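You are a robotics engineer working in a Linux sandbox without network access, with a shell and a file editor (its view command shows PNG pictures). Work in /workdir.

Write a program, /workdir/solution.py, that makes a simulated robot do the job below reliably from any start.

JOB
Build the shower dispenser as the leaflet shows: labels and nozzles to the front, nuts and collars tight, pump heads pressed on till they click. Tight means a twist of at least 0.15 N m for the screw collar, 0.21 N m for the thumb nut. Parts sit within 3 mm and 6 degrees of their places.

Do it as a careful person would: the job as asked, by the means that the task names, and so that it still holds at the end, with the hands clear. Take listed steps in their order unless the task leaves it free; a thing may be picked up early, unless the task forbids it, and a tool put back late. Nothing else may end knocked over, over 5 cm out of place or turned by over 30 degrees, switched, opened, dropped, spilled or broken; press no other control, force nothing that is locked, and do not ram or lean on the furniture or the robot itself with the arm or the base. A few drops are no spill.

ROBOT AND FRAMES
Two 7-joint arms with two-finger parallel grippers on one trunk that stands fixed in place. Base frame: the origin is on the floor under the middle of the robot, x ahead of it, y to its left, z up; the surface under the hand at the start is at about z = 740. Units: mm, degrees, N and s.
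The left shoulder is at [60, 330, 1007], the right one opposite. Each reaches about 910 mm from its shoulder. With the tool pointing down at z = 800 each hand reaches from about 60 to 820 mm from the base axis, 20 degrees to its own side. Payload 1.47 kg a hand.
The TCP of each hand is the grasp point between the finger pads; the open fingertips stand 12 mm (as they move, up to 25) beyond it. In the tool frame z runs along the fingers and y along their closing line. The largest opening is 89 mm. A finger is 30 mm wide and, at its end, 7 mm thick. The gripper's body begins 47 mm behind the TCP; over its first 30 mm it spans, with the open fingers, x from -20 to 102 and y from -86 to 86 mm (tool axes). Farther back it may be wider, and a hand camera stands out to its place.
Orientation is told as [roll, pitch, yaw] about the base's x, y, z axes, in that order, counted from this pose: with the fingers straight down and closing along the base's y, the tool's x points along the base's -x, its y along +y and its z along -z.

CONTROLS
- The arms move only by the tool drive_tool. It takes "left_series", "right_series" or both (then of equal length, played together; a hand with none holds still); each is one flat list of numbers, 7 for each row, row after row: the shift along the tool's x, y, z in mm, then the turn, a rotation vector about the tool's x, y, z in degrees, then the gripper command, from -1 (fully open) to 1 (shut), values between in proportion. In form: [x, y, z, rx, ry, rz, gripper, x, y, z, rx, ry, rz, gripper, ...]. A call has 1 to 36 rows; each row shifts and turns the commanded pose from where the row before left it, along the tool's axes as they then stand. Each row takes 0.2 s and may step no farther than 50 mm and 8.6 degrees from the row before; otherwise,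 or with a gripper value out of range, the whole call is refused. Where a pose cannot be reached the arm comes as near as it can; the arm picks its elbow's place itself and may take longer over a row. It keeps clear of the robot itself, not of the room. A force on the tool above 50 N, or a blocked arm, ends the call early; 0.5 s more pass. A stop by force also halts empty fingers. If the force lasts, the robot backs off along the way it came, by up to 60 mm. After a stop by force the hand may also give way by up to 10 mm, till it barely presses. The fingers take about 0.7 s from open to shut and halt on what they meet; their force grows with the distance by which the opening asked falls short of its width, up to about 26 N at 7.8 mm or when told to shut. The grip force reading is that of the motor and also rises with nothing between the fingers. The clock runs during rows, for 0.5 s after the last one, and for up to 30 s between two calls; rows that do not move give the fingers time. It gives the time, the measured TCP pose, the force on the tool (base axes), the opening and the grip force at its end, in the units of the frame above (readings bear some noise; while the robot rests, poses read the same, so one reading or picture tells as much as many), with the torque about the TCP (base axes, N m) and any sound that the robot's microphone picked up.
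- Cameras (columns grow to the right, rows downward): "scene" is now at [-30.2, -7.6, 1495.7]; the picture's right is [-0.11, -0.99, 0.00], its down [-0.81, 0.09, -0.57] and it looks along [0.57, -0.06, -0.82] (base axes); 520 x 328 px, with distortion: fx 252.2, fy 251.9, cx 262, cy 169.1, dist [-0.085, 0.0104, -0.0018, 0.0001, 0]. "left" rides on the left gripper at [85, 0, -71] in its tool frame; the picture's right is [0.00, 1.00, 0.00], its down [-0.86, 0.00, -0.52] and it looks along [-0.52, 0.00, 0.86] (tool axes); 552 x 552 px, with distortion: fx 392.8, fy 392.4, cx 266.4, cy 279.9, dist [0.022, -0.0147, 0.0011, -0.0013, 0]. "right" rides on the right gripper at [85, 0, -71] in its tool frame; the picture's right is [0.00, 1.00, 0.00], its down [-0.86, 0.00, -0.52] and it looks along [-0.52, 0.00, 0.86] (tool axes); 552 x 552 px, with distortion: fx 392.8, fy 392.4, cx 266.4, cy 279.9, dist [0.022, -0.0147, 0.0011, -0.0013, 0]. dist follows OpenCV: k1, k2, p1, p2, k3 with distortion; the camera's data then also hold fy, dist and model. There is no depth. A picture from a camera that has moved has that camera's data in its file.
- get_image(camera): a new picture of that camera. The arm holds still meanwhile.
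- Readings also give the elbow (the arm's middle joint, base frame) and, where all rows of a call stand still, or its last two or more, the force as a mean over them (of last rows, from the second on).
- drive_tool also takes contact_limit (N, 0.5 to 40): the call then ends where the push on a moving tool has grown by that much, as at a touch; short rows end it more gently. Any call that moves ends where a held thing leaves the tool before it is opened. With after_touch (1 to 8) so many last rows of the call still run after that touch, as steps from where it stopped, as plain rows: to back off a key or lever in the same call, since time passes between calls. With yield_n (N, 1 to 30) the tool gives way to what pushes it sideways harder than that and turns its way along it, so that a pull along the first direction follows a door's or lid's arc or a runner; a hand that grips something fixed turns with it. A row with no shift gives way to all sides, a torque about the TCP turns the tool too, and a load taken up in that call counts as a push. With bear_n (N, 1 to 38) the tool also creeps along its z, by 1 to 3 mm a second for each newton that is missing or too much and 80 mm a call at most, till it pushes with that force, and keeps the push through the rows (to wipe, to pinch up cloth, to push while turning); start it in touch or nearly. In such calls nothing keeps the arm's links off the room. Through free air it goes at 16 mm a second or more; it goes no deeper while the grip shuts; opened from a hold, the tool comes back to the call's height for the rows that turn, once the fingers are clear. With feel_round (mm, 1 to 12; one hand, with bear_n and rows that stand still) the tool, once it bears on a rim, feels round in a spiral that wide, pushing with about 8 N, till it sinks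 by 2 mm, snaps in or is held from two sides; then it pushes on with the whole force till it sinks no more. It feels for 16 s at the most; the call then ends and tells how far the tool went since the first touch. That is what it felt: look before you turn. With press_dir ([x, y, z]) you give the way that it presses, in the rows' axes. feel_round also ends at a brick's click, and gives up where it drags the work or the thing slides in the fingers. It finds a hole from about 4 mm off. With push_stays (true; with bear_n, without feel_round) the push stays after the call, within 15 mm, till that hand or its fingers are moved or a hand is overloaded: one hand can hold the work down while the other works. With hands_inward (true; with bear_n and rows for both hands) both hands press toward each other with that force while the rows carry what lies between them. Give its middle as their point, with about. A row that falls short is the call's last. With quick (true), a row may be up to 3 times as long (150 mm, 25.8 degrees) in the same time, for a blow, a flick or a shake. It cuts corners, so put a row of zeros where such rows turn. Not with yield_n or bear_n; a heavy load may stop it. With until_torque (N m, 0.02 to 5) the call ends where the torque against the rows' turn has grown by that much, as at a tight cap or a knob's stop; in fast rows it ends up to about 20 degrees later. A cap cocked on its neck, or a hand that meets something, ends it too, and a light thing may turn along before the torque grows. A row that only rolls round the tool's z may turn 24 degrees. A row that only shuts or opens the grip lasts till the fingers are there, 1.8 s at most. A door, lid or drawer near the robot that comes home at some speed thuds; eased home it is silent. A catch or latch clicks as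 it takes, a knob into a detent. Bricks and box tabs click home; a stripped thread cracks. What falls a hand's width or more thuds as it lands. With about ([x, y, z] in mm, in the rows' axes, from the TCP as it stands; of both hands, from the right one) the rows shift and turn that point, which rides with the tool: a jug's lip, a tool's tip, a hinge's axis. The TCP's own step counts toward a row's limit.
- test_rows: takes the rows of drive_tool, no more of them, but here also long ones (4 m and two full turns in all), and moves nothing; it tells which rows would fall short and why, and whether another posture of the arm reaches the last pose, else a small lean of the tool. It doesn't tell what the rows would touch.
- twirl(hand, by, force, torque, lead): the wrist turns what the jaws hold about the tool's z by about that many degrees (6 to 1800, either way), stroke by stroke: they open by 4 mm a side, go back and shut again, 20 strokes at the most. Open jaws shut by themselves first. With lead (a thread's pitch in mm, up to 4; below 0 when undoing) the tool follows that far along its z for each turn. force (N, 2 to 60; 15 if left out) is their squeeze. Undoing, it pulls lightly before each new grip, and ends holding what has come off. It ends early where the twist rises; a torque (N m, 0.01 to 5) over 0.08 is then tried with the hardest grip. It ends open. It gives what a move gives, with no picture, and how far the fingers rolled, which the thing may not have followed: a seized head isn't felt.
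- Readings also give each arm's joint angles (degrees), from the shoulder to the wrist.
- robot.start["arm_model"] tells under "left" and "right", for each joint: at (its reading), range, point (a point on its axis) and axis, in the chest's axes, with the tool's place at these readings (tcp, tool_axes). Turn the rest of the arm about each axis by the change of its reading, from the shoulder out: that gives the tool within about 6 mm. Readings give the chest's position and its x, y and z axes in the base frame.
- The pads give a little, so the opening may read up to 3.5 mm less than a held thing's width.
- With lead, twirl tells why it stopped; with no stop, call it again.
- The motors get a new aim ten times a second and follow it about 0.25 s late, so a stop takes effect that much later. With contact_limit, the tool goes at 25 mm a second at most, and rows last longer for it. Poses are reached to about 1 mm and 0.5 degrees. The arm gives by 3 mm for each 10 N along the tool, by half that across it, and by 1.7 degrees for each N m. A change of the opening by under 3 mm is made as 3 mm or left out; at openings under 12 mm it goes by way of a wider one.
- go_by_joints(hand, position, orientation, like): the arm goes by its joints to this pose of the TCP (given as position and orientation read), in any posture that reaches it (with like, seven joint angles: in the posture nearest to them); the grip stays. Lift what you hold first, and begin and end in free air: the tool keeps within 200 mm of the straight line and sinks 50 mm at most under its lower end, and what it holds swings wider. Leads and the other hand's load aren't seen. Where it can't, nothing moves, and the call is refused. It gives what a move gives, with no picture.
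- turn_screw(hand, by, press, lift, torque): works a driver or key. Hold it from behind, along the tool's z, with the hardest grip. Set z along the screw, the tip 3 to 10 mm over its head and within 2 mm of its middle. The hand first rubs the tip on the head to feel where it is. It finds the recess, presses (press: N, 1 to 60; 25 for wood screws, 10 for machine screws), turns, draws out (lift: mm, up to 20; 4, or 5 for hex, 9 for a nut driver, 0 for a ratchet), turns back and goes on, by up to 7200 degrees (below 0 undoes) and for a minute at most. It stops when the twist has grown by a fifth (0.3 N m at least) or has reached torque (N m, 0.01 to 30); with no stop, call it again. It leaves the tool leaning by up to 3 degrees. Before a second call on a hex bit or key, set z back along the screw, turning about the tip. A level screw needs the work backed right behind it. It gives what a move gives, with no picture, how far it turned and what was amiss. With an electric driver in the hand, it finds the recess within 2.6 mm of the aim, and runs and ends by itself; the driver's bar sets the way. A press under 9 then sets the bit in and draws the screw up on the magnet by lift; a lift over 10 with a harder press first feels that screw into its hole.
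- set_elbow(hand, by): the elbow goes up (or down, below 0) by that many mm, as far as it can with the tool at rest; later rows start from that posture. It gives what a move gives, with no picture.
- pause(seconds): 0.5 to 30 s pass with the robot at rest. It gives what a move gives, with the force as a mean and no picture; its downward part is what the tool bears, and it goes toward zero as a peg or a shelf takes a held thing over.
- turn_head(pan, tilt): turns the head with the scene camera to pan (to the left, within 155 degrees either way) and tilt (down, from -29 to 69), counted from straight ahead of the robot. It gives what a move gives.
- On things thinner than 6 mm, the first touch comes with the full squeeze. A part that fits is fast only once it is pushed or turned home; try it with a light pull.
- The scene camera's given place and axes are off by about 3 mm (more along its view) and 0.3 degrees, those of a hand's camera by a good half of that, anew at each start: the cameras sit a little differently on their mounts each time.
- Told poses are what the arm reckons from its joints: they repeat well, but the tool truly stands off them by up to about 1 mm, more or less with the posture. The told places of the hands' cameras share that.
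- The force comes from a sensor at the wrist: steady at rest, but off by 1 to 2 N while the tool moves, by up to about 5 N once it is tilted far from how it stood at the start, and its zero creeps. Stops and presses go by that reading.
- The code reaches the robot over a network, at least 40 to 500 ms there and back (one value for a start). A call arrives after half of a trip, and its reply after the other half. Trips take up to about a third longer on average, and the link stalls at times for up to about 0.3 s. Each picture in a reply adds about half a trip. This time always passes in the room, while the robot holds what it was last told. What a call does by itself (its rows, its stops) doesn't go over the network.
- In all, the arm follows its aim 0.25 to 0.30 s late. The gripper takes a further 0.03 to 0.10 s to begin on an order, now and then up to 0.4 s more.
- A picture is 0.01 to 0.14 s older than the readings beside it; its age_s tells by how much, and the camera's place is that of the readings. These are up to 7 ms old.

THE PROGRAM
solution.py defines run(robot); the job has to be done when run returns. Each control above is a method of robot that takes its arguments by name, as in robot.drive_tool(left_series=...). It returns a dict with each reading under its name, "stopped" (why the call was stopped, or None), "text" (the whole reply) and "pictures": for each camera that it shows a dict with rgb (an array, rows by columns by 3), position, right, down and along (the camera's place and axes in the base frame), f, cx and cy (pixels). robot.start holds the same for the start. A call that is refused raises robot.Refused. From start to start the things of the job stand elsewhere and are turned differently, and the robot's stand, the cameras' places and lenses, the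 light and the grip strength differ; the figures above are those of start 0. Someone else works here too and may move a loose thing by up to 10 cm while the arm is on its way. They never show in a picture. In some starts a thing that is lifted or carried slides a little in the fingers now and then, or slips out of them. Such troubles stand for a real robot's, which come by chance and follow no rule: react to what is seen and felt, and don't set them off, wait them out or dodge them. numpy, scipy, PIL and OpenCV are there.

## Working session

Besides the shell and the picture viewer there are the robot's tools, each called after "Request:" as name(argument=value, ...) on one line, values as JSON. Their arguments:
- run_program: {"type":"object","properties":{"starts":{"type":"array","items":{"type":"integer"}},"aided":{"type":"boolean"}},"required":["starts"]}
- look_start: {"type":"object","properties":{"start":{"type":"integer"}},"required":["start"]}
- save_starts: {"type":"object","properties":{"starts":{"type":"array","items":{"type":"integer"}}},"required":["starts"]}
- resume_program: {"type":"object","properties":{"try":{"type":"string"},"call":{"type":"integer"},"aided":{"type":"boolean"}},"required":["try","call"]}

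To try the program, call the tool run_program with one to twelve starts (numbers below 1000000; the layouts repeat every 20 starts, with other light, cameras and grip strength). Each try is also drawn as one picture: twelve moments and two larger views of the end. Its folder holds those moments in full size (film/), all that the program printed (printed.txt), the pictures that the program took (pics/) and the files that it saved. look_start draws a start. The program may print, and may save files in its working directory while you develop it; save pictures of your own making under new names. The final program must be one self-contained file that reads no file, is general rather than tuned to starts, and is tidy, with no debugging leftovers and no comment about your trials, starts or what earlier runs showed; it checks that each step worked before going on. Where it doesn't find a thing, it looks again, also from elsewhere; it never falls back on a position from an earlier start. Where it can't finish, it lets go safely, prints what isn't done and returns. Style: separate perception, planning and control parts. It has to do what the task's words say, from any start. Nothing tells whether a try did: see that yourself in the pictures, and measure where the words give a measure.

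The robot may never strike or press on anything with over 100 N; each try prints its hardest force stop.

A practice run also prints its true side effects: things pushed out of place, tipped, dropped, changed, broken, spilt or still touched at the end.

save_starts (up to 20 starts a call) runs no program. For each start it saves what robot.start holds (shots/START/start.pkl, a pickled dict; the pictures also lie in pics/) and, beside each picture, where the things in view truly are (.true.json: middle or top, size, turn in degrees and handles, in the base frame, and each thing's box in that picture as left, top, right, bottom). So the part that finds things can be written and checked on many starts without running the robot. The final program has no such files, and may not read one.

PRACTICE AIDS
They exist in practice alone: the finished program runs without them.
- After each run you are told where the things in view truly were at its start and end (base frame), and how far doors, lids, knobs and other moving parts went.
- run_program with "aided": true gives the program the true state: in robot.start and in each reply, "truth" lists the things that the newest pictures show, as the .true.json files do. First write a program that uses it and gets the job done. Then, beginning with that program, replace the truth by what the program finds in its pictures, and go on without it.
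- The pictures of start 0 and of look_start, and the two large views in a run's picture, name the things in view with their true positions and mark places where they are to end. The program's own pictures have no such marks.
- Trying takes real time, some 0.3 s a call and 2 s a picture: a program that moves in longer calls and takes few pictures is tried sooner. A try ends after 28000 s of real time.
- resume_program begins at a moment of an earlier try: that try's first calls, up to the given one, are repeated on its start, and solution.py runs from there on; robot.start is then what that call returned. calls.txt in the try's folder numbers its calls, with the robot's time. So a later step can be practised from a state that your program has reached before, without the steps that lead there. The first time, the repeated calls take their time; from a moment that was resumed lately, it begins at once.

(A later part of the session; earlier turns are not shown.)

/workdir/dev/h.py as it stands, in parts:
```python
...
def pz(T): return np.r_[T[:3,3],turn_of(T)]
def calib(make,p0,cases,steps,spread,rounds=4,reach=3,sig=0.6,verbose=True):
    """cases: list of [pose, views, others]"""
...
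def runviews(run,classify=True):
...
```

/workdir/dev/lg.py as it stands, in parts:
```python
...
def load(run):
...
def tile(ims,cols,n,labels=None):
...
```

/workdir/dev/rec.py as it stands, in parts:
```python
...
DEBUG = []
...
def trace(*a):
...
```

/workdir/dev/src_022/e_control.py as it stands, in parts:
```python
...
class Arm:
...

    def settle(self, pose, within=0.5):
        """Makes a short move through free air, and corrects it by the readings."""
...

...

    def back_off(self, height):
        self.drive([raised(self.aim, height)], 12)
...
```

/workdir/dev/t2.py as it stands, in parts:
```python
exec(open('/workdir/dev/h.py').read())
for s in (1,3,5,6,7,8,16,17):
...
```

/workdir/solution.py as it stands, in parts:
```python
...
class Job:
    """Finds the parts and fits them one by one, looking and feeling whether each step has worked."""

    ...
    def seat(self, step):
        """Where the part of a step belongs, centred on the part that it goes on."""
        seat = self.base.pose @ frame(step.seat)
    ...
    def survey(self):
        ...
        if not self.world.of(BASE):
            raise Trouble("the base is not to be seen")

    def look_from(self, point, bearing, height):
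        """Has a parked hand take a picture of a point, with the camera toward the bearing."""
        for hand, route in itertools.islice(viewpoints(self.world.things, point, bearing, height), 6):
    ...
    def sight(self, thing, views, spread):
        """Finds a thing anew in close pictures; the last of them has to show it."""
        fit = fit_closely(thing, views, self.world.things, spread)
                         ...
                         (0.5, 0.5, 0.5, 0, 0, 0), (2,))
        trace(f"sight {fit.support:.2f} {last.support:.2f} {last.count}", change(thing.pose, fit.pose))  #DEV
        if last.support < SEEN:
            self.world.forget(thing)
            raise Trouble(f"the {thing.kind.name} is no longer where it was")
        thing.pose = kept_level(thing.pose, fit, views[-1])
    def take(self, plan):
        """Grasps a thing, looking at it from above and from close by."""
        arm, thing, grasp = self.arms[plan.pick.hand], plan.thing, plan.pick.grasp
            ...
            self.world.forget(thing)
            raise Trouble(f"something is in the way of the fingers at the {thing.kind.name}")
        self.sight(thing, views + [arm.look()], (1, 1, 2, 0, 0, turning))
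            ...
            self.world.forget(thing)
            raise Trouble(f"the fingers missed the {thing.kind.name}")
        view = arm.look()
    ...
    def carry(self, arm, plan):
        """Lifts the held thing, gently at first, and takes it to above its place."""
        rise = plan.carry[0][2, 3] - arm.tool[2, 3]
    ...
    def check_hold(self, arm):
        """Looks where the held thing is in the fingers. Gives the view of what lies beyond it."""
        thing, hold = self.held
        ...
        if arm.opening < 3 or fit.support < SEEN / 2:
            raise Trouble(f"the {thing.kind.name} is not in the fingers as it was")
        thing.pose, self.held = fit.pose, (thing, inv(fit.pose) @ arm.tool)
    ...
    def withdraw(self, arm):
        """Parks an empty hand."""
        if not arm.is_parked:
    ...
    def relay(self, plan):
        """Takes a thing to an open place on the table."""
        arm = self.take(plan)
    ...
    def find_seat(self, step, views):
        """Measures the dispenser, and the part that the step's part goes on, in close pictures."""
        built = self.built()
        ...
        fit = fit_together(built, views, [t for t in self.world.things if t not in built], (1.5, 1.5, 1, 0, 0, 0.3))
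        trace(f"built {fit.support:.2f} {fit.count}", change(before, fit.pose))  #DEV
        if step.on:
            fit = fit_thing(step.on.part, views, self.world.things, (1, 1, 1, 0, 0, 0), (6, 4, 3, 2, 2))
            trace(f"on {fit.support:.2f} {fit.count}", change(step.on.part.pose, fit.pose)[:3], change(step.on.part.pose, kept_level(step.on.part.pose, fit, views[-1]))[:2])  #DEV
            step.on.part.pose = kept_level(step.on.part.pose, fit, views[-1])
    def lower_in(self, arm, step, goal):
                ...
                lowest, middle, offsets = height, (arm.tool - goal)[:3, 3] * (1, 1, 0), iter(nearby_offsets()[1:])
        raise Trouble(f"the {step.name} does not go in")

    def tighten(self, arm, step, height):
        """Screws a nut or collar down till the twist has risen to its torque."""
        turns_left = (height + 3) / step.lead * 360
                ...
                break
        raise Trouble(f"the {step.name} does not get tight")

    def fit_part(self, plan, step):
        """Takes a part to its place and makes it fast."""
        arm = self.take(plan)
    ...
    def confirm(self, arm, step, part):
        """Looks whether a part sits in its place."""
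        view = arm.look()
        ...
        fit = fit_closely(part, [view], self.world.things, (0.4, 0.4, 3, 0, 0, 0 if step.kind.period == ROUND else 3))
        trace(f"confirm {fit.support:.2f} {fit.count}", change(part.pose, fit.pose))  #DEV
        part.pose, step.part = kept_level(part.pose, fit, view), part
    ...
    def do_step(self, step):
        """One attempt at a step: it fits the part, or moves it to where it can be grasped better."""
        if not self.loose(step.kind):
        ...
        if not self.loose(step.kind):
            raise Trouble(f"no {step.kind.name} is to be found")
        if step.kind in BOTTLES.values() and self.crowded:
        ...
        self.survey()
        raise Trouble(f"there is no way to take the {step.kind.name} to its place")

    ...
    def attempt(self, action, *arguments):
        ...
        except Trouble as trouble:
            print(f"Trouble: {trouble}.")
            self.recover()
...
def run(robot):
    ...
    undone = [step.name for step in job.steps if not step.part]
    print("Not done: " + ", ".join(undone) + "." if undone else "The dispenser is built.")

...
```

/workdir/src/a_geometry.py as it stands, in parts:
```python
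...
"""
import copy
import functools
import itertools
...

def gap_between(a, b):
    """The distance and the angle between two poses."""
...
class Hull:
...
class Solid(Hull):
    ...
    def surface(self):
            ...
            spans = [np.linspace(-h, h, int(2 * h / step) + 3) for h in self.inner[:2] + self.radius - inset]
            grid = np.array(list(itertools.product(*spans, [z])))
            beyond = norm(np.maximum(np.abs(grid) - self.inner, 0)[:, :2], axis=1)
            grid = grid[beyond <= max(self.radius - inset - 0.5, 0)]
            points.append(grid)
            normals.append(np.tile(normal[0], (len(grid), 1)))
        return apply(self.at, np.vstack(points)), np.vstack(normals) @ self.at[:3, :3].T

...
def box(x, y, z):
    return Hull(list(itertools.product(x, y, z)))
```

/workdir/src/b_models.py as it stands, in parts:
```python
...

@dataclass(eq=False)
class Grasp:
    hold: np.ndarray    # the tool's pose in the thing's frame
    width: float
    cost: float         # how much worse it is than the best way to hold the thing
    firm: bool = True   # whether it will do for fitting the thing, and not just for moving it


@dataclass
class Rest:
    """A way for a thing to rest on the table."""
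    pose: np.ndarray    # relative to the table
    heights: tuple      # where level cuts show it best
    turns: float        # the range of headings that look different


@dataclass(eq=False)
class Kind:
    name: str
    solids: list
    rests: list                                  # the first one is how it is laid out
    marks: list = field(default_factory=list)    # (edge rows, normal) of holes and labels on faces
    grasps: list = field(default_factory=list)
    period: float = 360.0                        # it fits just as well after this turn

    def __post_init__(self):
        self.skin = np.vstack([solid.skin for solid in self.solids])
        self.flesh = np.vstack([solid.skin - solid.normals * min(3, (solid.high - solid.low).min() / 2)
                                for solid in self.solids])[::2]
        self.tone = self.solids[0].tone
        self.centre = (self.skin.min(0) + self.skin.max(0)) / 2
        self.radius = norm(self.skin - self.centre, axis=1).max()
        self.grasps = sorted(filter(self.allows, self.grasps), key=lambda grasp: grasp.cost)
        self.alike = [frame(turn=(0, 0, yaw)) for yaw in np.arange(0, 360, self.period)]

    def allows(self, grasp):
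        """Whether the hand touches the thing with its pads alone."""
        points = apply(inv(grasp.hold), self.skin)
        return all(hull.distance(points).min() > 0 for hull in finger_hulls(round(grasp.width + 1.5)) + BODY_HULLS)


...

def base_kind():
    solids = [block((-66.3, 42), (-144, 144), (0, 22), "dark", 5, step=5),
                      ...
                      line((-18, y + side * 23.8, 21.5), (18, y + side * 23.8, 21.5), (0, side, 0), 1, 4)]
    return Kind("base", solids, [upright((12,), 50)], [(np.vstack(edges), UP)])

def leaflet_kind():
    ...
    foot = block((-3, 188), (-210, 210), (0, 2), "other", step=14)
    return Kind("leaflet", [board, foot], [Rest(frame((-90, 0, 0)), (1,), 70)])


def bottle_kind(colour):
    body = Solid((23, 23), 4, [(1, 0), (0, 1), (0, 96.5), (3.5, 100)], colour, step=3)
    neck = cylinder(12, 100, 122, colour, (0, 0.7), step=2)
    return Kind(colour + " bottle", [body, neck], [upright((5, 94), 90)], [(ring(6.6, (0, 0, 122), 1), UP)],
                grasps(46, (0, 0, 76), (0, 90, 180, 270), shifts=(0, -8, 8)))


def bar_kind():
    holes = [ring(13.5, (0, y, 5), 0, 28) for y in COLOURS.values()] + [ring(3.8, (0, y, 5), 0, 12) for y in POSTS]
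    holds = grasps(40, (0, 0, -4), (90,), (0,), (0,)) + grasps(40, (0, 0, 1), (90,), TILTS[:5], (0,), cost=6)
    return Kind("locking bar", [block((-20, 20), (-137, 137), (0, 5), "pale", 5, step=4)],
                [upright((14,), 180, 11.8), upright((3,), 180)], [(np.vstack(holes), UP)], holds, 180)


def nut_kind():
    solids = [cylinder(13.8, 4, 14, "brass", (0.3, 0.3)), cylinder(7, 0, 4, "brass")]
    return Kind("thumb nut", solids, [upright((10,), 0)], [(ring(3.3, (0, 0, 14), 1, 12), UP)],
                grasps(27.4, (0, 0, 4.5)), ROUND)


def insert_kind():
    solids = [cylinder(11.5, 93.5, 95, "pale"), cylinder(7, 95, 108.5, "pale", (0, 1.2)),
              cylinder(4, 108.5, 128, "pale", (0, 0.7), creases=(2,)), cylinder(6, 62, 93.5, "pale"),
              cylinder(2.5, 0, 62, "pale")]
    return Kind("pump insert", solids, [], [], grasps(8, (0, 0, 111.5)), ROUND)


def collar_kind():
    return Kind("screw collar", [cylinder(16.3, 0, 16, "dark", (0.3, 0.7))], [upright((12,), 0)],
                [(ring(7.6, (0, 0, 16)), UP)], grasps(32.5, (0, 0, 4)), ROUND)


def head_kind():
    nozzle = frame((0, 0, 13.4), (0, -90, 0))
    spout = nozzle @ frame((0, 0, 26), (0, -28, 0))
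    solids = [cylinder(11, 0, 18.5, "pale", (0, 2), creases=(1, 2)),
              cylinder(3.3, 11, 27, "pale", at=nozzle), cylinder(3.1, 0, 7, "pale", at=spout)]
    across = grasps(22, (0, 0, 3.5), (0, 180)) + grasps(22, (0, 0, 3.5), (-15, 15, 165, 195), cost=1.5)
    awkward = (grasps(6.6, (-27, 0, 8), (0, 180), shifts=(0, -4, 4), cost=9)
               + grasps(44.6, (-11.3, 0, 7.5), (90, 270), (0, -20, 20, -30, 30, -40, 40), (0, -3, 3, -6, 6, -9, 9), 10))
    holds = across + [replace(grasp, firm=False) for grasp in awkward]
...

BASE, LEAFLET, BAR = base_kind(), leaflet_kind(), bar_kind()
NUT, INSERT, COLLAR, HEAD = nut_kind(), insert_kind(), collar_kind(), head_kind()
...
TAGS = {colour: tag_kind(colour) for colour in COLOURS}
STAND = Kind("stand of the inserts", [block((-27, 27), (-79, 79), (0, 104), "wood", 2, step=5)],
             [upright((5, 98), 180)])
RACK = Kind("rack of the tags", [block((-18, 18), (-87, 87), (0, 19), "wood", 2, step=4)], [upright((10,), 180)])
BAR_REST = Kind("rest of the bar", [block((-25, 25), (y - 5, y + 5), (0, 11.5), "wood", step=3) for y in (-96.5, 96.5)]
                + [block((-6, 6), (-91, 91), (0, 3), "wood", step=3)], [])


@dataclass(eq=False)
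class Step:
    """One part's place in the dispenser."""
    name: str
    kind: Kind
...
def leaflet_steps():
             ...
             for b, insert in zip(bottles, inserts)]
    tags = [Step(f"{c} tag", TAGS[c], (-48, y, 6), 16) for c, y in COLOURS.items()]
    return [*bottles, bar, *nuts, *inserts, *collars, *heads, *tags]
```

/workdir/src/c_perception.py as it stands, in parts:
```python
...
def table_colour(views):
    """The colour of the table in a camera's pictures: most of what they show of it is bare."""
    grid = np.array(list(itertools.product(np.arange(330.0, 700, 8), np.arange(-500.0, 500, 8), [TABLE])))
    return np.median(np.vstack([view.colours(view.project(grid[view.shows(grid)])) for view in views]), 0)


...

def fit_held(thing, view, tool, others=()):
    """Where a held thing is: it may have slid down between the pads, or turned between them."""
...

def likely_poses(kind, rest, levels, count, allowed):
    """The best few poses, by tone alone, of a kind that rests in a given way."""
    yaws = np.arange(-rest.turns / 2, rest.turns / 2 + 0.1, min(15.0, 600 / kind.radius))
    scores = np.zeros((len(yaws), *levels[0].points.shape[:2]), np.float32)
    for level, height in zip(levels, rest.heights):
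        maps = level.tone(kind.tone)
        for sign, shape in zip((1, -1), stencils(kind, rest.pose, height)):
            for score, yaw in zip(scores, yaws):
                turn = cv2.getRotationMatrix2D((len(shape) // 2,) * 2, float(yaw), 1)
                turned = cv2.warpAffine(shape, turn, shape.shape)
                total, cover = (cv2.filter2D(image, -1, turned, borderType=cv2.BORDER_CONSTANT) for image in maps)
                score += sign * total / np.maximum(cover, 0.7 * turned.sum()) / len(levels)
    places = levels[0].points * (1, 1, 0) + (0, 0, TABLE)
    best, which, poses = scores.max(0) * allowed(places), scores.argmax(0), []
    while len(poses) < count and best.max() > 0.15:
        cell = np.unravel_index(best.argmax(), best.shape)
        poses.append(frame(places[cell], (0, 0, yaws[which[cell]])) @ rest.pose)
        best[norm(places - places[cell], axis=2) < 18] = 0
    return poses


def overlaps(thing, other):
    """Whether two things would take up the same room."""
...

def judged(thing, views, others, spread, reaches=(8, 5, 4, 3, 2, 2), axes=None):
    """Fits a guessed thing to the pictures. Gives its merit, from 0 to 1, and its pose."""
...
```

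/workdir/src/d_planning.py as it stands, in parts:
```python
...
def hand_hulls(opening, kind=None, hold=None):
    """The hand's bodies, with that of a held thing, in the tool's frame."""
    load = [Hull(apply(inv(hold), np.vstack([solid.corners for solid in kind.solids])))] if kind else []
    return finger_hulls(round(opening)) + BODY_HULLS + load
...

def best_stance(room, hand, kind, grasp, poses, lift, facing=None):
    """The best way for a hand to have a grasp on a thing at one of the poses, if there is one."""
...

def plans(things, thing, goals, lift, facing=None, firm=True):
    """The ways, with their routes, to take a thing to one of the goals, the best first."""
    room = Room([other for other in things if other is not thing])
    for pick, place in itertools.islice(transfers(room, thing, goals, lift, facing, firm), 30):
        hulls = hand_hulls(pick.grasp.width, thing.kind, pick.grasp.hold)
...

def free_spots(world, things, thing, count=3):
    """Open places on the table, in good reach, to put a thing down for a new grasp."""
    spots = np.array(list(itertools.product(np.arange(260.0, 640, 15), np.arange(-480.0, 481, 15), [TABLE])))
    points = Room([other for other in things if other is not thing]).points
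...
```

Request:
resume_program(try="024_start27", call=1067)

```text
start 27: the program ran to its end; ended at 2416 s after 53 calls; force stops 0; side effects: sd tag1 is still touched; picture: runs/025_start27/film.png
truly, at the start (base frame, mm): shampoo refill bottle middle [427.0, 484.0, 801.0], turned 98.0 degrees; pump insert middle [533.0, -339.0, 815.0], turned -81.0 degrees; shampoo tag middle [280.0, 346.0, 765.0], turned -103.0 degrees; conditioner refill bottle middle [414.0, 392.0, 801.0], turned -4.0 degrees; pump insert middle [587.0, -330.0, 815.0], turned -81.0 degrees; conditioner tag middle [304.0, 454.0, 765.0], turned -103.0 degrees; body wash refill bottle middle [549.0, 273.0, 801.0], turned -59.0 degrees; pump insert middle [642.0, -322.0, 815.0], turned -81.0 degrees; body wash tag middle [292.0, 400.0, 765.0], turned -103.0 degrees; locking bar middle [295.0, 91.0, 754.0], turned -89.0 degrees; screw collar middle [279.0, -137.0, 748.0], turned -92.0 degrees; pump head middle [469.0, -104.0, 749.0], turned -100.0 degrees; screw collar middle [356.0, -202.0, 748.0], turned -100.0 degrees; pump head middle [583.0, -165.0, 749.0], turned -159.0 degrees; screw collar middle [318.0, -332.0, 748.0], turned -72.0 degrees; pump head middle [365.0, -90.0, 749.0], turned -110.0 degrees
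truly, at the end (base frame, mm): shampoo refill bottle middle [522.0, 118.0, 807.0], turned -88.0 degrees; shampoo tag middle [474.0, 118.0, 766.0], turned 90.0 degrees; conditioner refill bottle middle [522.0, 50.0, 807.0], turned -89.0 degrees; conditioner tag middle [474.0, 50.0, 788.0], turned 90.0 degrees; body wash refill bottle middle [522.0, -18.0, 807.0], turned -88.0 degrees; body wash tag middle [289.0, 399.0, 765.0], turned -103.0 degrees; locking bar middle [521.0, 49.0, 849.0], turned 90.0 degrees; screw collar middle [522.0, 50.0, 865.0], turned -106.0 degrees; pump head middle [511.0, 50.0, 903.0], turned -90.0 degrees; pump head middle [510.0, -18.0, 903.0], turned -90.0 degrees; screw collar middle [522.0, -18.0, 865.0], turned -119.0 degrees; thumb nut middle [522.0, -72.0, 859.0], turned -118.0 degrees; bar rest middle [294.0, 91.0, 746.0], turned -89.0 degrees; leaflet middle [770.0, 128.0, 873.0], turned -77.0 degrees; tag block middle [291.0, 400.0, 750.0], turned -103.0 degrees; pump block middle [587.0, -330.0, 792.0], turned 9.0 degrees
pre [ 0.5  0.5 20. ] [ 0.8 -1.3  0.2] None
touch [ 0.8  0.3 12. ] [ 1.  -1.1  0.2] None
pre [-1.3  0.1 20.2] [ 0.6 -1.2  0.4] None
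touch [-1.3  0.  16.2] [ 0.9 -1.3  1.4] None
felt [1.7 0.3 0.2] [ 0.5 -1.2  0.4] stopped in row 5 (left hand): it sank and bears again, or is held from two sides; the commanded pose is now the measured one

pre [ 2.  -0.4 21.1] [ 0.4 -1.4 -0.2] None
touch [ 2.  -0.3 15.2] [ 0.4 -1.3  0.3] None
felt [1.8 0.4 0.3] [ 0.6 -1.3  0.5] stopped in row 5 (left hand): it sank and bears again, or is held from two sides; the commanded pose is now the measured one

pre [ 0.5  1.5 20.1] [ 0.7 -1.1  0.1] None
touch [ 0.9  0.9 15.3] [ 1.  -1.6  0.2] None
felt [2.7 0.  0. ] [ 0.6 -1.3  0.6] stopped in row 5 (left hand): it sank and bears again, or is held from two sides; the commanded pose is now the measured one

pre [-0.8 -1.2 20.7] [ 0.5 -1.4  0.4] None
touch [-0.7 -1.1 15.9] [ 0.7 -1.5  0.6] None
felt [2.3 0.6 0. ] [ 0.7 -1.3  0.5] stopped in row 5 (left hand): it sank and bears again, or is held from two sides; the commanded pose is now the measured one
```

```bash
cd /workdir; sed -n '1064,1069p' runs/024_start27/calls.txt; wc -l runs/024_start27/calls.txt
```

```text
1064 2329.0 s drive_tool
1065 2330.0 s drive_tool
1066 2331.2 s pause
1067 2331.4 s get_image
1068 2332.8 s drive_tool
1069 2333.8 s drive_tool
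1511 runs/024_start27/calls.txt
```

```bash
cd /workdir; cat > dev/q.py <<'E'
exec(open('/workdir/dev/h.py').read())
V=runviews('024_start27',False)
rack=Thing(RACK,frame((291.5,399.4,740),(0,0,-12.6)))
cases=[]
for c,xy,idx,held in (('orange',(279.5,346.2),(14,15,16),(17,18)),('green',(302.9,453.3),(21,22,23),(24,25))):
    t=Thing(TAGS[c],frame((*xy,745),(0,0,-12.6)))
    for i in idx: cases.append([t.pose,[V[i]],[rack]])
    hold=inv(V[idx[-1]].tool)@t.pose
    for i in held: cases+=[[V[i].tool@hold,[V[i]],[]] for _ in range(2)]
def make(hw,low,high,th,b0,b1):
    b0=max(b0,0.01);b1=max(b1,0.01)
    return Kind('t',[Solid((th,hw),1.0,[(b0,low),(0,low+b0),(0,high-b1),(b1,high)],'orange',step=2,creases=(2,3))],[])
p=calib(make,[21,0,40,2,0.3,0.3],cases,[0.2,0.3,0.3,0.2,0.2,0.2],(2,2,0.3,0,0,1))
k=make(*p); ims=[]
for pose,vs,o in cases:
    f=fit_thing(Thing(k,pose),vs,o,(3,3,3,0,0,2),(4,3,2,2)); g=fit_thing(Thing(k,pose),vs,o,(3,3,3,1,6,2),(6,4,3,2,2)); print(round(f.support,2),pz(f.pose)[:3],round(g.support,2),change(pose,g.pose,pose)[3:])
E
python3 dev/q.py | uniq
```

```text
0 0.861 [21.   0.  40.   1.8  0.3  0.3]
1 0.873 [21.   0.  40.   1.8  0.5  0.3]
2 0.935 [21.    0.   39.85  1.7   0.4   0.1 ]
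3 0.979 [21.    0.   39.85  1.7   0.5   0.1 ]
0.64 [279.46 346.59 745.62] 0.98 [-0.02  0.15  0.05]
0.74 [280.32 346.21 744.93] 0.89 [ 0.69 -3.55 -0.01]
0.76 [279.53 346.34 745.02] 0.84 [ 1.24 -3.77  0.07]
0.9 [474.95 116.44 787.05] 0.86 [ 0.26  1.8  -0.43]
0.88 [472.36 116.72 767.42] 0.83 [0.08 0.64 0.19]
0.89 [303.42 453.17 744.52] 0.9 [ 0.03  0.37 -0.22]
0.8 [303.3  453.4  744.37] 0.98 [-0.18 -5.46 -0.33]
0.88 [302.87 453.17 744.56] 0.96 [ 0.03 -5.13 -0.29]
0.83 [475.59  48.69 787.69] 0.83 [ 0.11 -0.1  -0.39]
0.82 [471.84  50.33 767.35] 0.82 [ 0.03  0.01 -0.4 ]
```

```bash
cd /workdir; python3 - <<'E'
import glob,re,numpy as np,collections
D=collections.defaultdict(list)
for f in glob.glob('runs/022_*/trace.txt'):
    k=None
    for l in open(f):
        w=l.split()
        if w[1] in('PLAN','EARLY'): k=[x for x in ('insert','collar','head','bottle','bar','nut','tag') if x in l][0]; n=0
        if w[1]=='touch': n+=1
        if w[1]=='confirm': D[k].append([float(w[2]),int(w[3]),*eval(w[4]),n])
        if w[1]=='built': D['built'].append([float(w[2]),int(w[3]),*eval(w[4]),0])
        if w[1]=='held': D['held '+k].append([float(w[2]),float(w[3]),*eval(w[4]),0])
        if w[1]=='sight': D['sight '+k].append([float(w[2]),float(w[3]),*eval(w[5]),0])
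np.set_printoptions(suppress=True,precision=2,linewidth=200)
for k,v in sorted(D.items()):
    v=np.array(v); print(k,len(v),'min',v.min(0)[[0,1,2,3,4,7]],'max',v.max(0)[[2,3,4,7]],'med',np.median(v,0)[:2],'touches',v[:,-1].astype(int).tolist() if v[:,-1].any() else '')
E
grep -h twirl runs/022_start27/trace.txt | cut -c1-220 | head -12
```

```text
bar 4 min [  0.9 172.    0.1  -0.1   0.1  -0.1] max [0.6 0.6 0.5 0.2] med [  0.94 174.  ] touches [5, 5, 1, 1]
bottle 27 min [ 0.71 74.   -0.3  -0.5  -1.1  -1.  ] max [1.  0.6 1.4 1.2] med [  0.79 139.  ] touches [2, 2, 2, 1, 1, 1, 2, 3, 1, 1, 6, 1, 2, 1, 2, 1, 1, 1, 1, 1, 1, 1, 1, 2, 1, 4, 1]
built 118 min [ 0.52 35.   -1.   -1.5  -2.1  -0.4 ] max [1.7 1.7 1.9 0.4] med [  0.66 482.5 ] touches 
collar 6 min [ 0.85 13.   -0.2  -0.2  -2.1   0.  ] max [0.3 0.3 0.9 0. ] med [ 0.87 65.  ] touches [1, 4, 1, 1, 1, 1]
head 6 min [  0.78 121.     0.    -0.1    0.1   -1.  ] max [0.3 0.1 1.5 1.3] med [  0.81 133.5 ] touches [2, 2, 2, 2, 2, 2]
held bar 8 min [ 0.57  0.67 -0.1  -0.2  -0.1  -0.1 ] max [0.1 0.1 0.  0.1] med [0.73 0.74] touches 
held bottle 54 min [ 0.29  0.52 -0.4  -0.1  -0.1  -0.7 ] max [0.5 0.2 0.1 0.7] med [0.71 0.78] touches 
held collar 12 min [ 0.71  0.87 -0.1   0.   -0.1   0.  ] max [0. 0. 0. 0.] med [0.86 0.94] touches 
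held head 17 min [ 0.68  0.6  -0.1   0.   -0.1  -0.2 ] max [0.  0.  0.  0.3] med [0.77 0.82] touches 
held insert 16 min [ 0.29  0.85  0.   -0.2   0.    0.  ] max [0.1 0.  0.  0. ] med [0.87 0.88] touches 
held nut 16 min [ 0.8   0.82 -0.1   0.    0.    0.  ] max [0.1 0.  0.  0. ] med [0.88 0.85] touches 
insert 6 min [ 0.79 49.   -0.1  -0.4  -1.2   0.  ] max [0.1 0.8 1.1 0. ] med [ 0.9 79.5] touches [1, 1, 1, 1, 1, 1]
nut 7 min [ 0.73 49.   -0.1  -0.6  -0.5   0.  ] max [0.9 1.3 1.6 0. ] med [ 0.81 64.  ] touches [2, 2, 1, 1, 3, 2, 3]
sight bar 12 min [ 0.71  0.62 -1.   -2.1  -1.7  -0.2 ] max [1.2 2.9 2.2 0.4] med [0.76 0.76] touches 
sight bottle 87 min [ 0.56  0.19 -2.8  -1.1  -1.3  -1.8 ] max [1.9 1.8 2.3 3.4] med [0.75 0.65] touches 
sight collar 18 min [ 0.77  0.69 -0.9  -1.9  -1.    0.  ] max [1.2 0.5 1.3 0. ] med [0.93 0.89] touches 
sight head 39 min [ 0.41  0.05 -0.8  -1.9  -0.4  -2.1 ] max [1.7 1.7 1.4 4.5] med [0.8  0.79] touches 
sight insert 27 min [ 0.72  0.71 -0.2  -0.8  -0.7   0.  ] max [1.5 0.2 0.3 0. ] med [0.84 0.82] touches 
sight nut 24 min [ 0.86  0.73 -0.7  -1.5  -0.6   0.  ] max [1.2 1.4 0.6 0. ] med [0.97 0.93] touches 
428 twirl None 910.0 884.3 
429 twirl None 900.0 881.6 
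430 twirl the twist at the wrist rose to the torque asked for 385.0 880.8 
475 twirl None 940.0 883.8 
476 twirl None 900.0 883.2 
477 twirl the twist at the wrist rose to the torque asked for 362.0 883.5 
669 twirl the twist at the wrist rose to the torque asked for 711.0 886.8 
727 twirl the twist at the wrist rose to the torque asked for 734.0 885.6 
778 twirl the twist at the wrist rose to the torque asked for 721.0 887.1 
```

```bash
cd /workdir; python3 - <<'E'
def sub(f,a,b,n=1):
    s=open('src/'+f).read(); assert s.count(a)>=1,(f,a); open('src/'+f,'w').write(s.replace(a,b) if n==0 else s.replace(a,b,n))
def between(f,a,b,new):
    s=open('src/'+f).read(); i=s.index(a); j=s.index(b,i) if b else len(s); open('src/'+f,'w').write(s[:i]+new+s[j:])
between('b_models.py',"@dataclass\nclass Rest:","def base_kind",'''@dataclass(eq=False)
class Rest:
    """A way for a thing to rest on something level."""
    heights: tuple          # where level cuts show it best
    turns: float            # the range of headings that look different from afar
    turn: tuple = (0, 0)    # how it is tipped: about its x, then about the level y
    slack: float = 0.0      # let go leaning by this much, it still ends so; zero if it is never put so
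    above: float = 0.0      # how far above the surface it lies
    pose: np.ndarray = None


@dataclass
class Label:
    """Print on a thing's front."""
    printed: np.ndarray     # points on it
    bare: np.ndarray        # points beside it
    axis: tuple             # quarter turns about this axis leave the thing's shape about the same
    contrast: float         # at least this much of the thing's tone is missing on the print


@dataclass(eq=False)
class Kind:
    name: str
    solids: list
    rests: list                                  # the handiest first
    marks: list = field(default_factory=list)    # (edge rows, normal) of the holes in its faces
    grasps: list = field(default_factory=list)
    period: float = 360.0                        # it fits just as well after this turn
    label: Label = None

    def __post_init__(self):
        self.skin = np.vstack([solid.skin for solid in self.solids])
        self.corners = np.vstack([solid.corners for solid in self.solids])
        self.flesh = np.vstack([solid.skin - solid.normals * min(3, (solid.high - solid.low).min() / 2)
                                for solid in self.solids])[::2]
        self.tone = self.solids[0].tone
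        self.centre = (self.skin.min(0) + self.skin.max(0)) / 2
        self.radius = norm(self.skin - self.centre, axis=1).max()
        self.grasps = sorted(filter(self.allows, self.grasps), key=lambda grasp: grasp.cost)
        self.alike = [frame(turn=(0, 0, yaw)) for yaw in np.arange(0, 360, self.period)]
        for rest in self.rests:
            tipped = frame(turn=(0, rest.turn[1], 0)) @ frame(turn=(rest.turn[0], 0, 0)) @ frame(-self.centre)
            rest.pose = raised(tipped, rest.above - apply(tipped, self.corners)[:, 2].min())

    def allows(self, grasp):
        """Whether the hand touches the thing with its pads alone."""
        points = apply(inv(grasp.hold), self.skin)
        return all(hull.distance(points).min() > 0 for hull in finger_hulls(round(grasp.width + 1.5)) + BODY_HULLS)


@dataclass(eq=False)
class Thing:
    kind: Kind
    pose: np.ndarray
    front_known: bool = False

    @property
    def centre(self):
        return apply(self.pose, self.kind.centre)

    @property
    def lean(self):
        return np.degrees(np.arccos(np.clip(self.pose[2, 2], -1, 1)))


UP, DOWN = (0, 0, 1), (0, 0, -1)
ROUND = 15.0
COLOURS = {"orange": 68.0, "green": 0.0, "blue": -68.0}    # each product's y on the base
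POSTS = (122.0, -122.0)
BASE_TOP = 22.0


def both_ways(*values):
    return sorted({sign * value for value in values for sign in (1, -1)})


TILTS = both_ways(0, 15, 30, 45, 55)
FALLEN_TILTS = both_ways(70, 90, 110, 125, 135, 147, 180)


def grasps(width, contact, depths, yaws=(0,), tilts=TILTS, shifts=(0, -5, 5, -9, 9), cost=0.0, firm=True):
    """Grasps with the pads on a point: tilted about it, shifted along their width, reaching a depth past it."""
    found = []
    for depth, yaw, tilt, shift in itertools.product(depths, yaws, tilts, shifts):
        hold = tool_frame(contact, 0, tilt, yaw) @ frame((shift, 0, depth - tip_reach(width)))
        total = cost + min(abs(tilt), 55) / 8 + abs(shift) / 3 + (max(depths) - depth) / 1.5
        found.append(Grasp(hold, width, total, firm))
    return found


def grid(*spans):
    return np.array(list(itertools.product(*spans)), float)


''')
sub('b_models.py','[upright((12,), 50)]','[Rest((12,), 50)]')
sub('b_models.py','[Rest(frame((-90, 0, 0)), (1,), 70)]','[Rest((1,), 70)]')
between('b_models.py',"def bottle_kind","BASE, LEAFLET, BAR =",'''def bottle_kind(colour):
    body = Solid((23, 23), 4, [(1, 0), (0, 1), (0, 96.5), (3.5, 100)], colour, step=3)
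    neck = cylinder(12, 100, 122, colour, (0, 0.7), step=2)
    rests = [Rest((5, 94), 90, slack=8), Rest((23, 40), 360, (0, 90))]
    label = Label(grid([-23], np.linspace(-13, 13, 7), np.linspace(53, 83, 7)),
                  grid([-23], np.linspace(-16, 16, 7), (30, 36, 42, 92, 94)), UP, 0.5)
    holds = grasps(46, (0, 0, 86), (10,), (0, 90, 180, 270), shifts=(0, -7, 7))
    return Kind(colour + " bottle", [body, neck], rests, [(ring(6.6, (0, 0, 122), 1), UP)], holds, label=label)


def bar_kind():
    holes = [ring(13.5, (0, y, 5), 0, 28) for y in COLOURS.values()] + [ring(3.8, (0, y, 5), 0, 12) for y in POSTS]
    holds = (grasps(40, (0, 0, 2.5), (6.5, 1.6), (90,), (0,), (0,))
             + grasps(40, (0, 0, 2.5), (1.6,), (90,), both_ways(10), both_ways(9), 6))
    return Kind("locking bar", [block((-20, 20), (-137, 137), (0, 5), "pale", 5, step=4)],
                [Rest((14,), 180, above=11.8), Rest((3,), 180, slack=1)], [(np.vstack(holes), UP)], holds, 180)


def nut_kind():
    solids = [cylinder(13.8, 4, 14, "brass", (0.3, 0.3)), cylinder(7, 0, 4, "brass", creases=(0,))]
    rests = [Rest((10,), 0, slack=25), Rest((14,), 180, (0, 90), 8), Rest((6,), 0, (0, 180))]
    marks = [(ring(3.3, (0, 0, 14), 1, 12), UP), (ring(3.3, (0, 0, 0), 1, 12), DOWN)]
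    holds = grasps(27.4, (0, 0, 9), (4.5, 3)) + grasps(27.4, (0, 0, 9), (6, 4, 2), tilts=FALLEN_TILTS, firm=False)
    return Kind("thumb nut", solids, rests, marks, holds, ROUND)


def insert_kind():
    solids = [cylinder(11.5, 93.5, 95, "pale"), cylinder(7, 95, 108.5, "pale", (0, 1.2)),
              cylinder(4, 108.5, 128, "pale", (0, 0.7), creases=(2,)), cylinder(6, 62, 93.5, "pale"),
              cylinder(2.5, 0, 62, "pale")]
    holds = grasps(8, (0, 0, 120), (8.5, 6, 4)) + grasps(12, (0, 0, 75), (5,), tilts=both_ways(70, 90, 110), firm=False)
    return Kind("pump insert", solids, [Rest((6, 12), 360, (0, 84.5), 6)], [], holds, ROUND)


def collar_kind():
    rests = [Rest((12,), 0, slack=25), Rest((16,), 180, (0, 90), 12), Rest((12,), 0, (0, 180))]
    marks = [(ring(7.6, (0, 0, 16)), UP), (ring(12.7, (0, 0, 0)), DOWN)]
    holds = grasps(32.5, (0, 0, 9), (5,)) + grasps(32.5, (0, 0, 8), (6, 4), tilts=FALLEN_TILTS, firm=False)
    return Kind("screw collar", [cylinder(16.3, 0, 16, "dark", (0.3, 0.7))], rests, marks, holds, ROUND)


def head_kind():
    nozzle = frame((0, 0, 13.4), (0, -90, 0))
    spout = nozzle @ frame((0, 0, 26), (0, -28, 0))
    solids = [cylinder(11, 0, 18.5, "pale", (0, 2), creases=(1, 2)),
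              cylinder(3.3, 11, 27, "pale", at=nozzle), cylinder(3.1, 0, 7, "pale", at=spout)]
    rests = [Rest((13, 18), 360, slack=33), *(Rest((4, 11), 360, (side, -14), 12) for side in (90, -90)),
             Rest((5, 12), 360, (180, 0))]
    holds = (grasps(22, (0, 0, 9.5), (6, 4), (0, 180))
             + grasps(22, (0, 0, 9.5), (6, 4), (-15, 15, 165, 195), TILTS[1:-1], cost=1.5)
             + grasps(22, (0, 0, 9), (6,), (0, 180), (180,), (0,), firm=False)
             + grasps(6.6, (-27, 0, 12), (4,), (0, 180), TILTS[1:-1], (0, -4, 4), 9, False)
             + grasps(44.6, (-11.3, 0, 10.5), (3,), (90, 270), both_ways(0, 20, 30, 40), both_ways(0, 3, 6, 9), 10, False)
             + grasps(44.6, (-11.3, 0, 10.5), (2,), (90, 270), both_ways(125, 135, 147), both_ways(6, 10, 13), 10, False)
             + grasps(44.6, (-11.3, 0, 10.5), (2,), (90, 270), both_ways(60, 75, 90), both_ways(0, 7, 13), 10, False))
    return Kind("pump head", solids, rests, [(ring(4.2, (0, 0, 0), 1, 12), DOWN)], holds)


def tag_kind(colour):
    plate = Solid((1.8, 21), 1, [(0.5, 0), (0, 0.5), (0, 39.7), (0.15, 39.9)], colour, creases=(2, 3), step=2)
    across = np.linspace(-15, 15, 21)
    label = Label(grid([-2], across, (25, 27, 29)), grid([-2], across, (11, 13, 15)), (1, 0, 0), 0.15)
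    holds = (grasps(42, (0, 0, 34), (7, 4), (0,), (-25, -32, -40), (0, -5, 5), 1)
             + grasps(42, (0, 0, 34), (7, 4), (0,), (35, 45, 55), (0, -5, 5))
             + grasps(42, (0, 0, 30), (0.5,), (0,), (-34, -40, -46), (-13.5, 13.5), 4)
             + grasps(42, (0, 0, 20), (1,), (0,), (90,), (0,), firm=False))
    return Kind(colour + " tag", [plate], [Rest((2,), 90, (0, 90), 1)], [], holds, 180, label)


''')
sub('b_models.py',"""(0, 104), "wood", 2, step=5)],
             [upright((5, 98), 180)])""","""(0, 104), "wood", 2, step=5)],
             [Rest((5, 98), 180)])""")
sub('b_models.py',"[upright((10,), 180)]","[Rest((10,), 180)]")
sub('b_models.py','''step=3)], [])


@dataclass(eq=False)
class Step''','''step=3)], [])
HOLDERS = {INSERT: (STAND, 11.5), **{tag: (RACK, 5.0) for tag in TAGS.values()}}    # with the height in them
HOLDER_PLACES = (-55.0, 0.0, 55.0)


@dataclass(eq=False)
class Step''')
E
cat > dev/q.py <<'E'
import time; t0=time.time()
exec(open('/workdir/dev/h.py').read())
print(time.time()-t0,{k.name:len(k.grasps) for k in KINDS.values()})
for k in (NUT,INSERT,HEAD,TAGS['blue']):
    for r in k.rests:
        P=[apply(r.pose,s.corners)[:,2].min().round(1) for s in k.solids]; print(k.name,r.turn,P)
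# head: extent along the nozzle
P=HEAD.corners; print(P[P[:,0].argmin()])
for r in HEAD.rests[1:3]:
    P=apply(r.pose,HEAD.corners); print(P[P[:,0].argmin()],P[P[:,0].argmax()])
E
python3 dev/q.py
```

```text
1.2469158172607422 {'base': 0, 'leaflet': 0, 'locking bar': 6, 'thumb nut': 300, 'pump insert': 117, 'screw collar': 185, 'pump head': 718, 'stand of the inserts': 0, 'rack of the tags': 0, 'rest of the bar': 0, 'orange bottle': 108, 'green bottle': 108, 'blue bottle': 108, 'orange tag': 43, 'green tag': 43, 'blue tag': 43}
thumb nut (0, 0) [np.float64(4.0), np.float64(0.0)]
thumb nut (0, 90) [np.float64(0.0), np.float64(6.8)]
thumb nut (0, 180) [np.float64(0.0), np.float64(10.0)]
pump insert (0, 84.5) [np.float64(0.0), np.float64(4.6), np.float64(8.9), np.float64(2.5), np.float64(0.0)]
pump head (0, 0) [np.float64(0.0), np.float64(10.1), np.float64(7.4)]
pump head (90, -14) [np.float64(0.0), np.float64(1.1), np.float64(0.1)]
pump head (-90, -14) [np.float64(0.0), np.float64(1.1), np.float64(0.1)]
pump head (180, 0) [np.float64(0.0), np.float64(1.8), np.float64(2.4)]
blue tag (0, 90) [np.float64(0.0)]
[-33.64   0.    12.85]
[-21.84  -3.23   4.29] [21.86  9.25  9.25]
[-21.84   3.23   4.29] [21.86 -9.25  9.25]
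```

```bash
cd /workdir; cat > dev/ed.py <<'E'
def sub(f,a,b,n=1):
    s=open('/workdir/src/'+f).read(); assert s.count(a)>=1,(f,a); open('/workdir/src/'+f,'w').write(s.replace(a,b) if n==0 else s.replace(a,b,n))
def between(f,a,b,new):
    s=open('/workdir/src/'+f).read(); i=s.index(a); j=s.index(b,i) if b else len(s); open('/workdir/src/'+f,'w').write(s[:i]+new+s[j:])
E
python3 - <<'E'
exec(open('/workdir/dev/ed.py').read())
between('b_models.py',"    def allows(self, grasp):","@dataclass(eq=False)\nclass Thing",'''    def allows(self, grasp):
        """Whether the hand touches the thing with both of its pads, and with nothing else."""
        points = apply(inv(grasp.hold), self.skin)
        between = points[(np.abs(points[:, 0]) < 14.5) & (points[:, 2] < tip_reach(grasp.width) - 0.5), 1]
        if not len(between) or min(between.max(), -between.min()) < grasp.width / 2 - 1:
            return False
        return all(hull.distance(points).min() > 0 for hull in finger_hulls(round(grasp.width + 1.5)) + BODY_HULLS)


''')
between('b_models.py',"    holds = (grasps(22, (0, 0, 9.5), (6, 4), (0, 180))","    return Kind(\"pump head\"",'''    holds = (grasps(22, (0, 0, 9.5), (6, 4), (0, 180))
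             + grasps(22, (0, 0, 9.5), (6, 4), (-15, 15, 165, 195), TILTS[1:-1], cost=1.5)
             + grasps(22, (0, 0, 9), (6,), (0, 180), (180,), (0,), firm=False)
             + grasps(6.6, (-27, 0, 12), (4,), (0, 180), TILTS[1:-1], (0, -4, 4), 9, False)
             + grasps(44.6, (-11.3, 0, 10.5), (3,), (90, 270), both_ways(0, 20, 30, 40), both_ways(0, 5, 9), 10, False))
    for side in (1, -1):
        holds += grasps(43.7, (-11.8, side * 5.3, 10.3), (2.2,), (90 - side * 14, 270 - side * 14),
                        both_ways(90, 125, 135, 147), both_ways(0, 6, 10), 4, False)
''')
between('b_models.py',"    holds = (grasps(42, (0, 0, 34)","    return Kind(colour + \" tag\"",'''    holds = (grasps(42, (0, 0, 34), (7, 4), (0,), (-40, -32, -25, 35, 45, 55), (0, -5, 5))
             + grasps(42, (-0.9, 0, 38), (0,), (0,), (75, 67, 58), (-15,), 2)
             + grasps(42, (-0.9, 0, 20), (0,), (0,), (90,), (0,), firm=False))
''')
sub('b_models.py',"(-48, y, 6), 16) for","(-48, y, 6), 16, 5) for")
between('b_models.py',"BASE_TOP = 22.0","def both_ways","BASE_TOP = 22.0\n\n\n")

# ---------------------------------------------------------------- perception
sub('c_perception.py',"""    grid = np.array(list(itertools.product(np.arange(330.0, 700, 8), np.arange(-500.0, 500, 8), [TABLE])))
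    return np.median(np.vstack([view.colours(view.project(grid[view.shows(grid)])) for view in views]), 0)
""","""    points = grid(np.arange(330, 700, 8), np.arange(-500, 500, 8), [TABLE])
    return np.median(np.vstack([view.colours(view.project(points[view.shows(points)])) for view in views]), 0)
""")
sub('a_geometry.py',"""            grid = np.array(list(itertools.product(*spans, [z])))
            beyond = norm(np.maximum(np.abs(grid) - self.inner, 0)[:, :2], axis=1)
            grid = grid[beyond <= max(self.radius - inset - 0.5, 0)]
            points.append(grid)
            normals.append(np.tile(normal[0], (len(grid), 1)))
""","""            face = grid(*spans, [z])
            beyond = norm(np.maximum(np.abs(face) - self.inner, 0)[:, :2], axis=1)
            points.append(face[beyond <= max(self.radius - inset - 0.5, 0)])
            normals.append(np.tile(normal[0], (len(points[-1]), 1)))
""")
sub('b_models.py',"""def grid(*spans):
    return np.array(list(itertools.product(*spans)), float)


""","")
sub('a_geometry.py',"def gap_between","""def grid(*spans):
    return np.array(list(itertools.product(*spans)), float)


def gap_between""")
sub('a_geometry.py',"Hull(list(itertools.product(x, y, z)))","Hull(grid(x, y, z))")
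between('c_perception.py',"def likely_poses","def overlaps",'''def likely_poses(kind, rest, levels, count, allowed):
    """The best few poses, by tone alone, of a kind that rests in a given way."""
    yaws = np.arange(-rest.turns / 2, rest.turns / 2 + 0.1, min(15.0, 600 / kind.radius))
    scores = np.zeros((len(yaws), *levels[0].points.shape[:2]), np.float32)
    for level, height in zip(levels, rest.heights):
        maps = level.tone(kind.tone)
        for sign, shape in zip((1, -1), stencils(kind, rest.pose, height)):
            for score, yaw in zip(scores, yaws):
                turn = cv2.getRotationMatrix2D((len(shape) // 2,) * 2, float(yaw), 1)
                turned = cv2.warpAffine(shape, turn, shape.shape)
                total, cover = (cv2.filter2D(image, -1, turned, borderType=cv2.BORDER_CONSTANT) for image in maps)
                score += sign * total / np.maximum(cover, 0.7 * turned.sum()) / len(levels)
    places = levels[0].points - (0, 0, rest.heights[0])
    best, which, poses = scores.max(0) * allowed(places), scores.argmax(0), []
    while len(poses) < count and best.max() > 0.15:
        cell = np.unravel_index(best.argmax(), best.shape)
        poses.append(frame(places[cell], (0, 0, yaws[which[cell]])) @ rest.pose)
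        best[norm(places - places[cell], axis=2) < 18] = 0
    return poses


''')
between('c_perception.py',"def judged",None,'''def judged(thing, views, others, spread, reaches=(8, 5, 4, 3, 2, 2)):
    """Fits a guessed thing to the pictures. Gives its merit, from 0 to 1, and the fitted thing."""
    others = [other for other in others if other is not thing]
    fit = fit_thing(thing, views, others, spread, reaches)
    fitted = Thing(thing.kind, fit.pose)
    colour = colour_match(fitted, views, others) * (1 - colour_spill(fitted, views, others))
    return fit.support * colour * min(fit.count / 40, 1), fitted


def ranked(guesses, views, others, spread):
    """The guessed things, fitted to the pictures, with their merits, the best first."""
    return sorted((judged(guess, views, others, spread) for guess in guesses), key=lambda entry: -entry[0])


def label_contrast(thing, views, others):
    """How much of the thing's tone is missing where its label should be; None if that is not seen."""
    label, best, contrast = thing.kind.label, 2.5e-4, None
    for view in views:
        way = view.eye - apply(thing.pose, label.printed.mean(0))
        facing = -unit(way) @ thing.pose[:3, 0]
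        patches = [apply(thing.pose, points) for points in (label.printed, label.bare)]
        patches = [points[view.shows(points, others)] for points in patches]
        worth = facing / norm(way) * len(patches[0]) / len(label.printed)
        if facing > 0.15 and len(patches[0]) >= 15 and len(patches[1]) >= 7 and worth > best:
            inside, outside = (view.sample(view.tones[thing.kind.tone], view.project(p)).mean() for p in patches)
            if outside > 130:
                best, contrast = worth, 1 - inside / outside
    return contrast


def find_label(thing, views, others):
    """Turns a thing's frame to its label, if that can be told. If not, gives the sides to look at."""
    kind, others = thing.kind, [other for other in others if other is not thing]
    poses = [thing.pose @ frame(kind.centre, np.multiply(kind.label.axis, turn)) @ frame(-kind.centre)
             for turn in (0, 90, 180, 270)]
    sides = [label_contrast(Thing(kind, pose), views, others) for pose in poses]
    trace("label", sides)  #DEV
    unseen = [pose for pose, side in zip(poses, sides) if side is None]
    contrasts = [side or 0.0 for side in sides]
    if max(contrasts) > kind.label.contrast:
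        thing.pose, thing.front_known = poses[int(np.argmax(contrasts))], True
    elif len(unseen) == 1:
        thing.pose, thing.front_known = unseen[0], True
    return [] if thing.front_known else [-pose[:3, 0] for pose in unseen or poses]


class World:
    """The things on the table, as the pictures have shown them."""

    AREA = ((120, 1000), (-780, 780))
    ENOUGH = 0.2                    # the merit from which a thing counts as seen
    LEVEL = (6, 6, 0, 0, 0, 8)      # the spread of a guess at a thing that rests on something level

    def __init__(self, views):
        self.things = []
        level = Slice(views, [], 0, self.AREA)
        bare = cv2.morphologyEx(np.uint8(level.tone("table")[0] > 0.75), cv2.MORPH_OPEN, np.ones((15, 15)))
        _, labels, stats, _ = cv2.connectedComponentsWithStats(bare)
        corners = level.points[labels == 1 + stats[1:, cv2.CC_STAT_AREA].argmax()]
        self.table = ConvexHull(corners[:, :2]).equations

    def of(self, kind):
        return [thing for thing in self.things if thing.kind is kind]

    def besides(self, *things):
        return [other for other in self.things if other not in things]

    def forget(self, thing):
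        self.things = self.besides(thing)

    def inside_table(self, points):
        """How far the points are within the table's edges."""
        return -(points[..., :2] @ self.table[:, :2].T + self.table[:, 2]).max(-1)

    def is_free(self, places):
        """Which places are on the table or on the base, and taken by no known thing."""
        flat = places.reshape(-1, 3)
        free, borne = self.inside_table(flat) > 0, flat[:, 2] < TABLE + 1
        for thing in (thing for thing in self.things if thing.kind is not BAR_REST):
            near = np.flatnonzero(norm((flat - thing.centre)[:, :2], axis=1) < thing.kind.radius + 6)
            for solid, height in itertools.product(thing.kind.solids, (-4, 4, 13)):
                away = solid.distance(apply(inv(thing.pose), flat[near] + (0, 0, height)))
                borne[near] |= (away < 0) & (height < 0)
                free[near] &= (away > 3) | (height < 0)
        return (free & borne).reshape(places.shape[:-1])

    def has_room_for(self, thing):
        return not any(overlaps(thing, other) for other in self.things
                       if other.kind not in (BAR_REST, BASE, HOLDERS.get(thing.kind, [None])[0]))

    def resting(self, kind, rests, count, views, area=AREA, floor=0.0):
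        """Guesses, by tone alone, at things that lie in the open."""
        guesses = []
        for rest in rests:
            levels = [Slice(views, self.things, floor + height, area) for height in rest.heights]
            guesses += [Thing(kind, pose) for pose in likely_poses(kind, rest, levels, count, self.is_free)]
        return guesses

    def in_holder(self, kind):
        """Guesses at the things of a kind that stand in their stand or rack."""
        holder_kind, height = HOLDERS.get(kind, (None, 0))
        return [Thing(kind, holder.pose @ frame((0, y, height)), True)
                for holder in self.of(holder_kind) for y in HOLDER_PLACES]

    def lying_anyhow(self, kind, views, around=None):
        """Guesses at a thing in any of its rests, on the table or on the base, anywhere or around a point."""
        floors = [(0.0, self.AREA)]
        floors += [(BASE_TOP, base.centre[:2, None] + (-190, 190)) for base in self.of(BASE) if kind.grasps]
        if around is not None:
            floors = [(floor, around[:2, None] + np.array([-1, 1]) * (kind.radius + 25)) for floor, _ in floors]
        return [guess for floor, area in floors
                for guess in self.resting(kind, kind.rests, 3 if around is None else 1, views, area, floor)]

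    def search(self, kind, count, views):
        """Adds the things of a kind that stand as they were laid out, till so many are known."""
        if kind in HOLDERS:
            found = sorted(((colour_match(guess, views, self.things) - 0.1, guess) for guess in self.in_holder(kind)),
                           key=lambda entry: -entry[0])
        else:
            found = ranked(self.resting(kind, kind.rests[:1], count + 3, views), views, self.things, self.LEVEL)
        for merit, thing in found:
            thing.merit = merit; DEBUG.append(thing)  #DEV
            if merit > self.ENOUGH and len(self.of(kind)) < count and self.has_room_for(thing):
                self.things.append(thing)

    def take_stock(self, views, scene):
        """Finds the things as they were laid out."""
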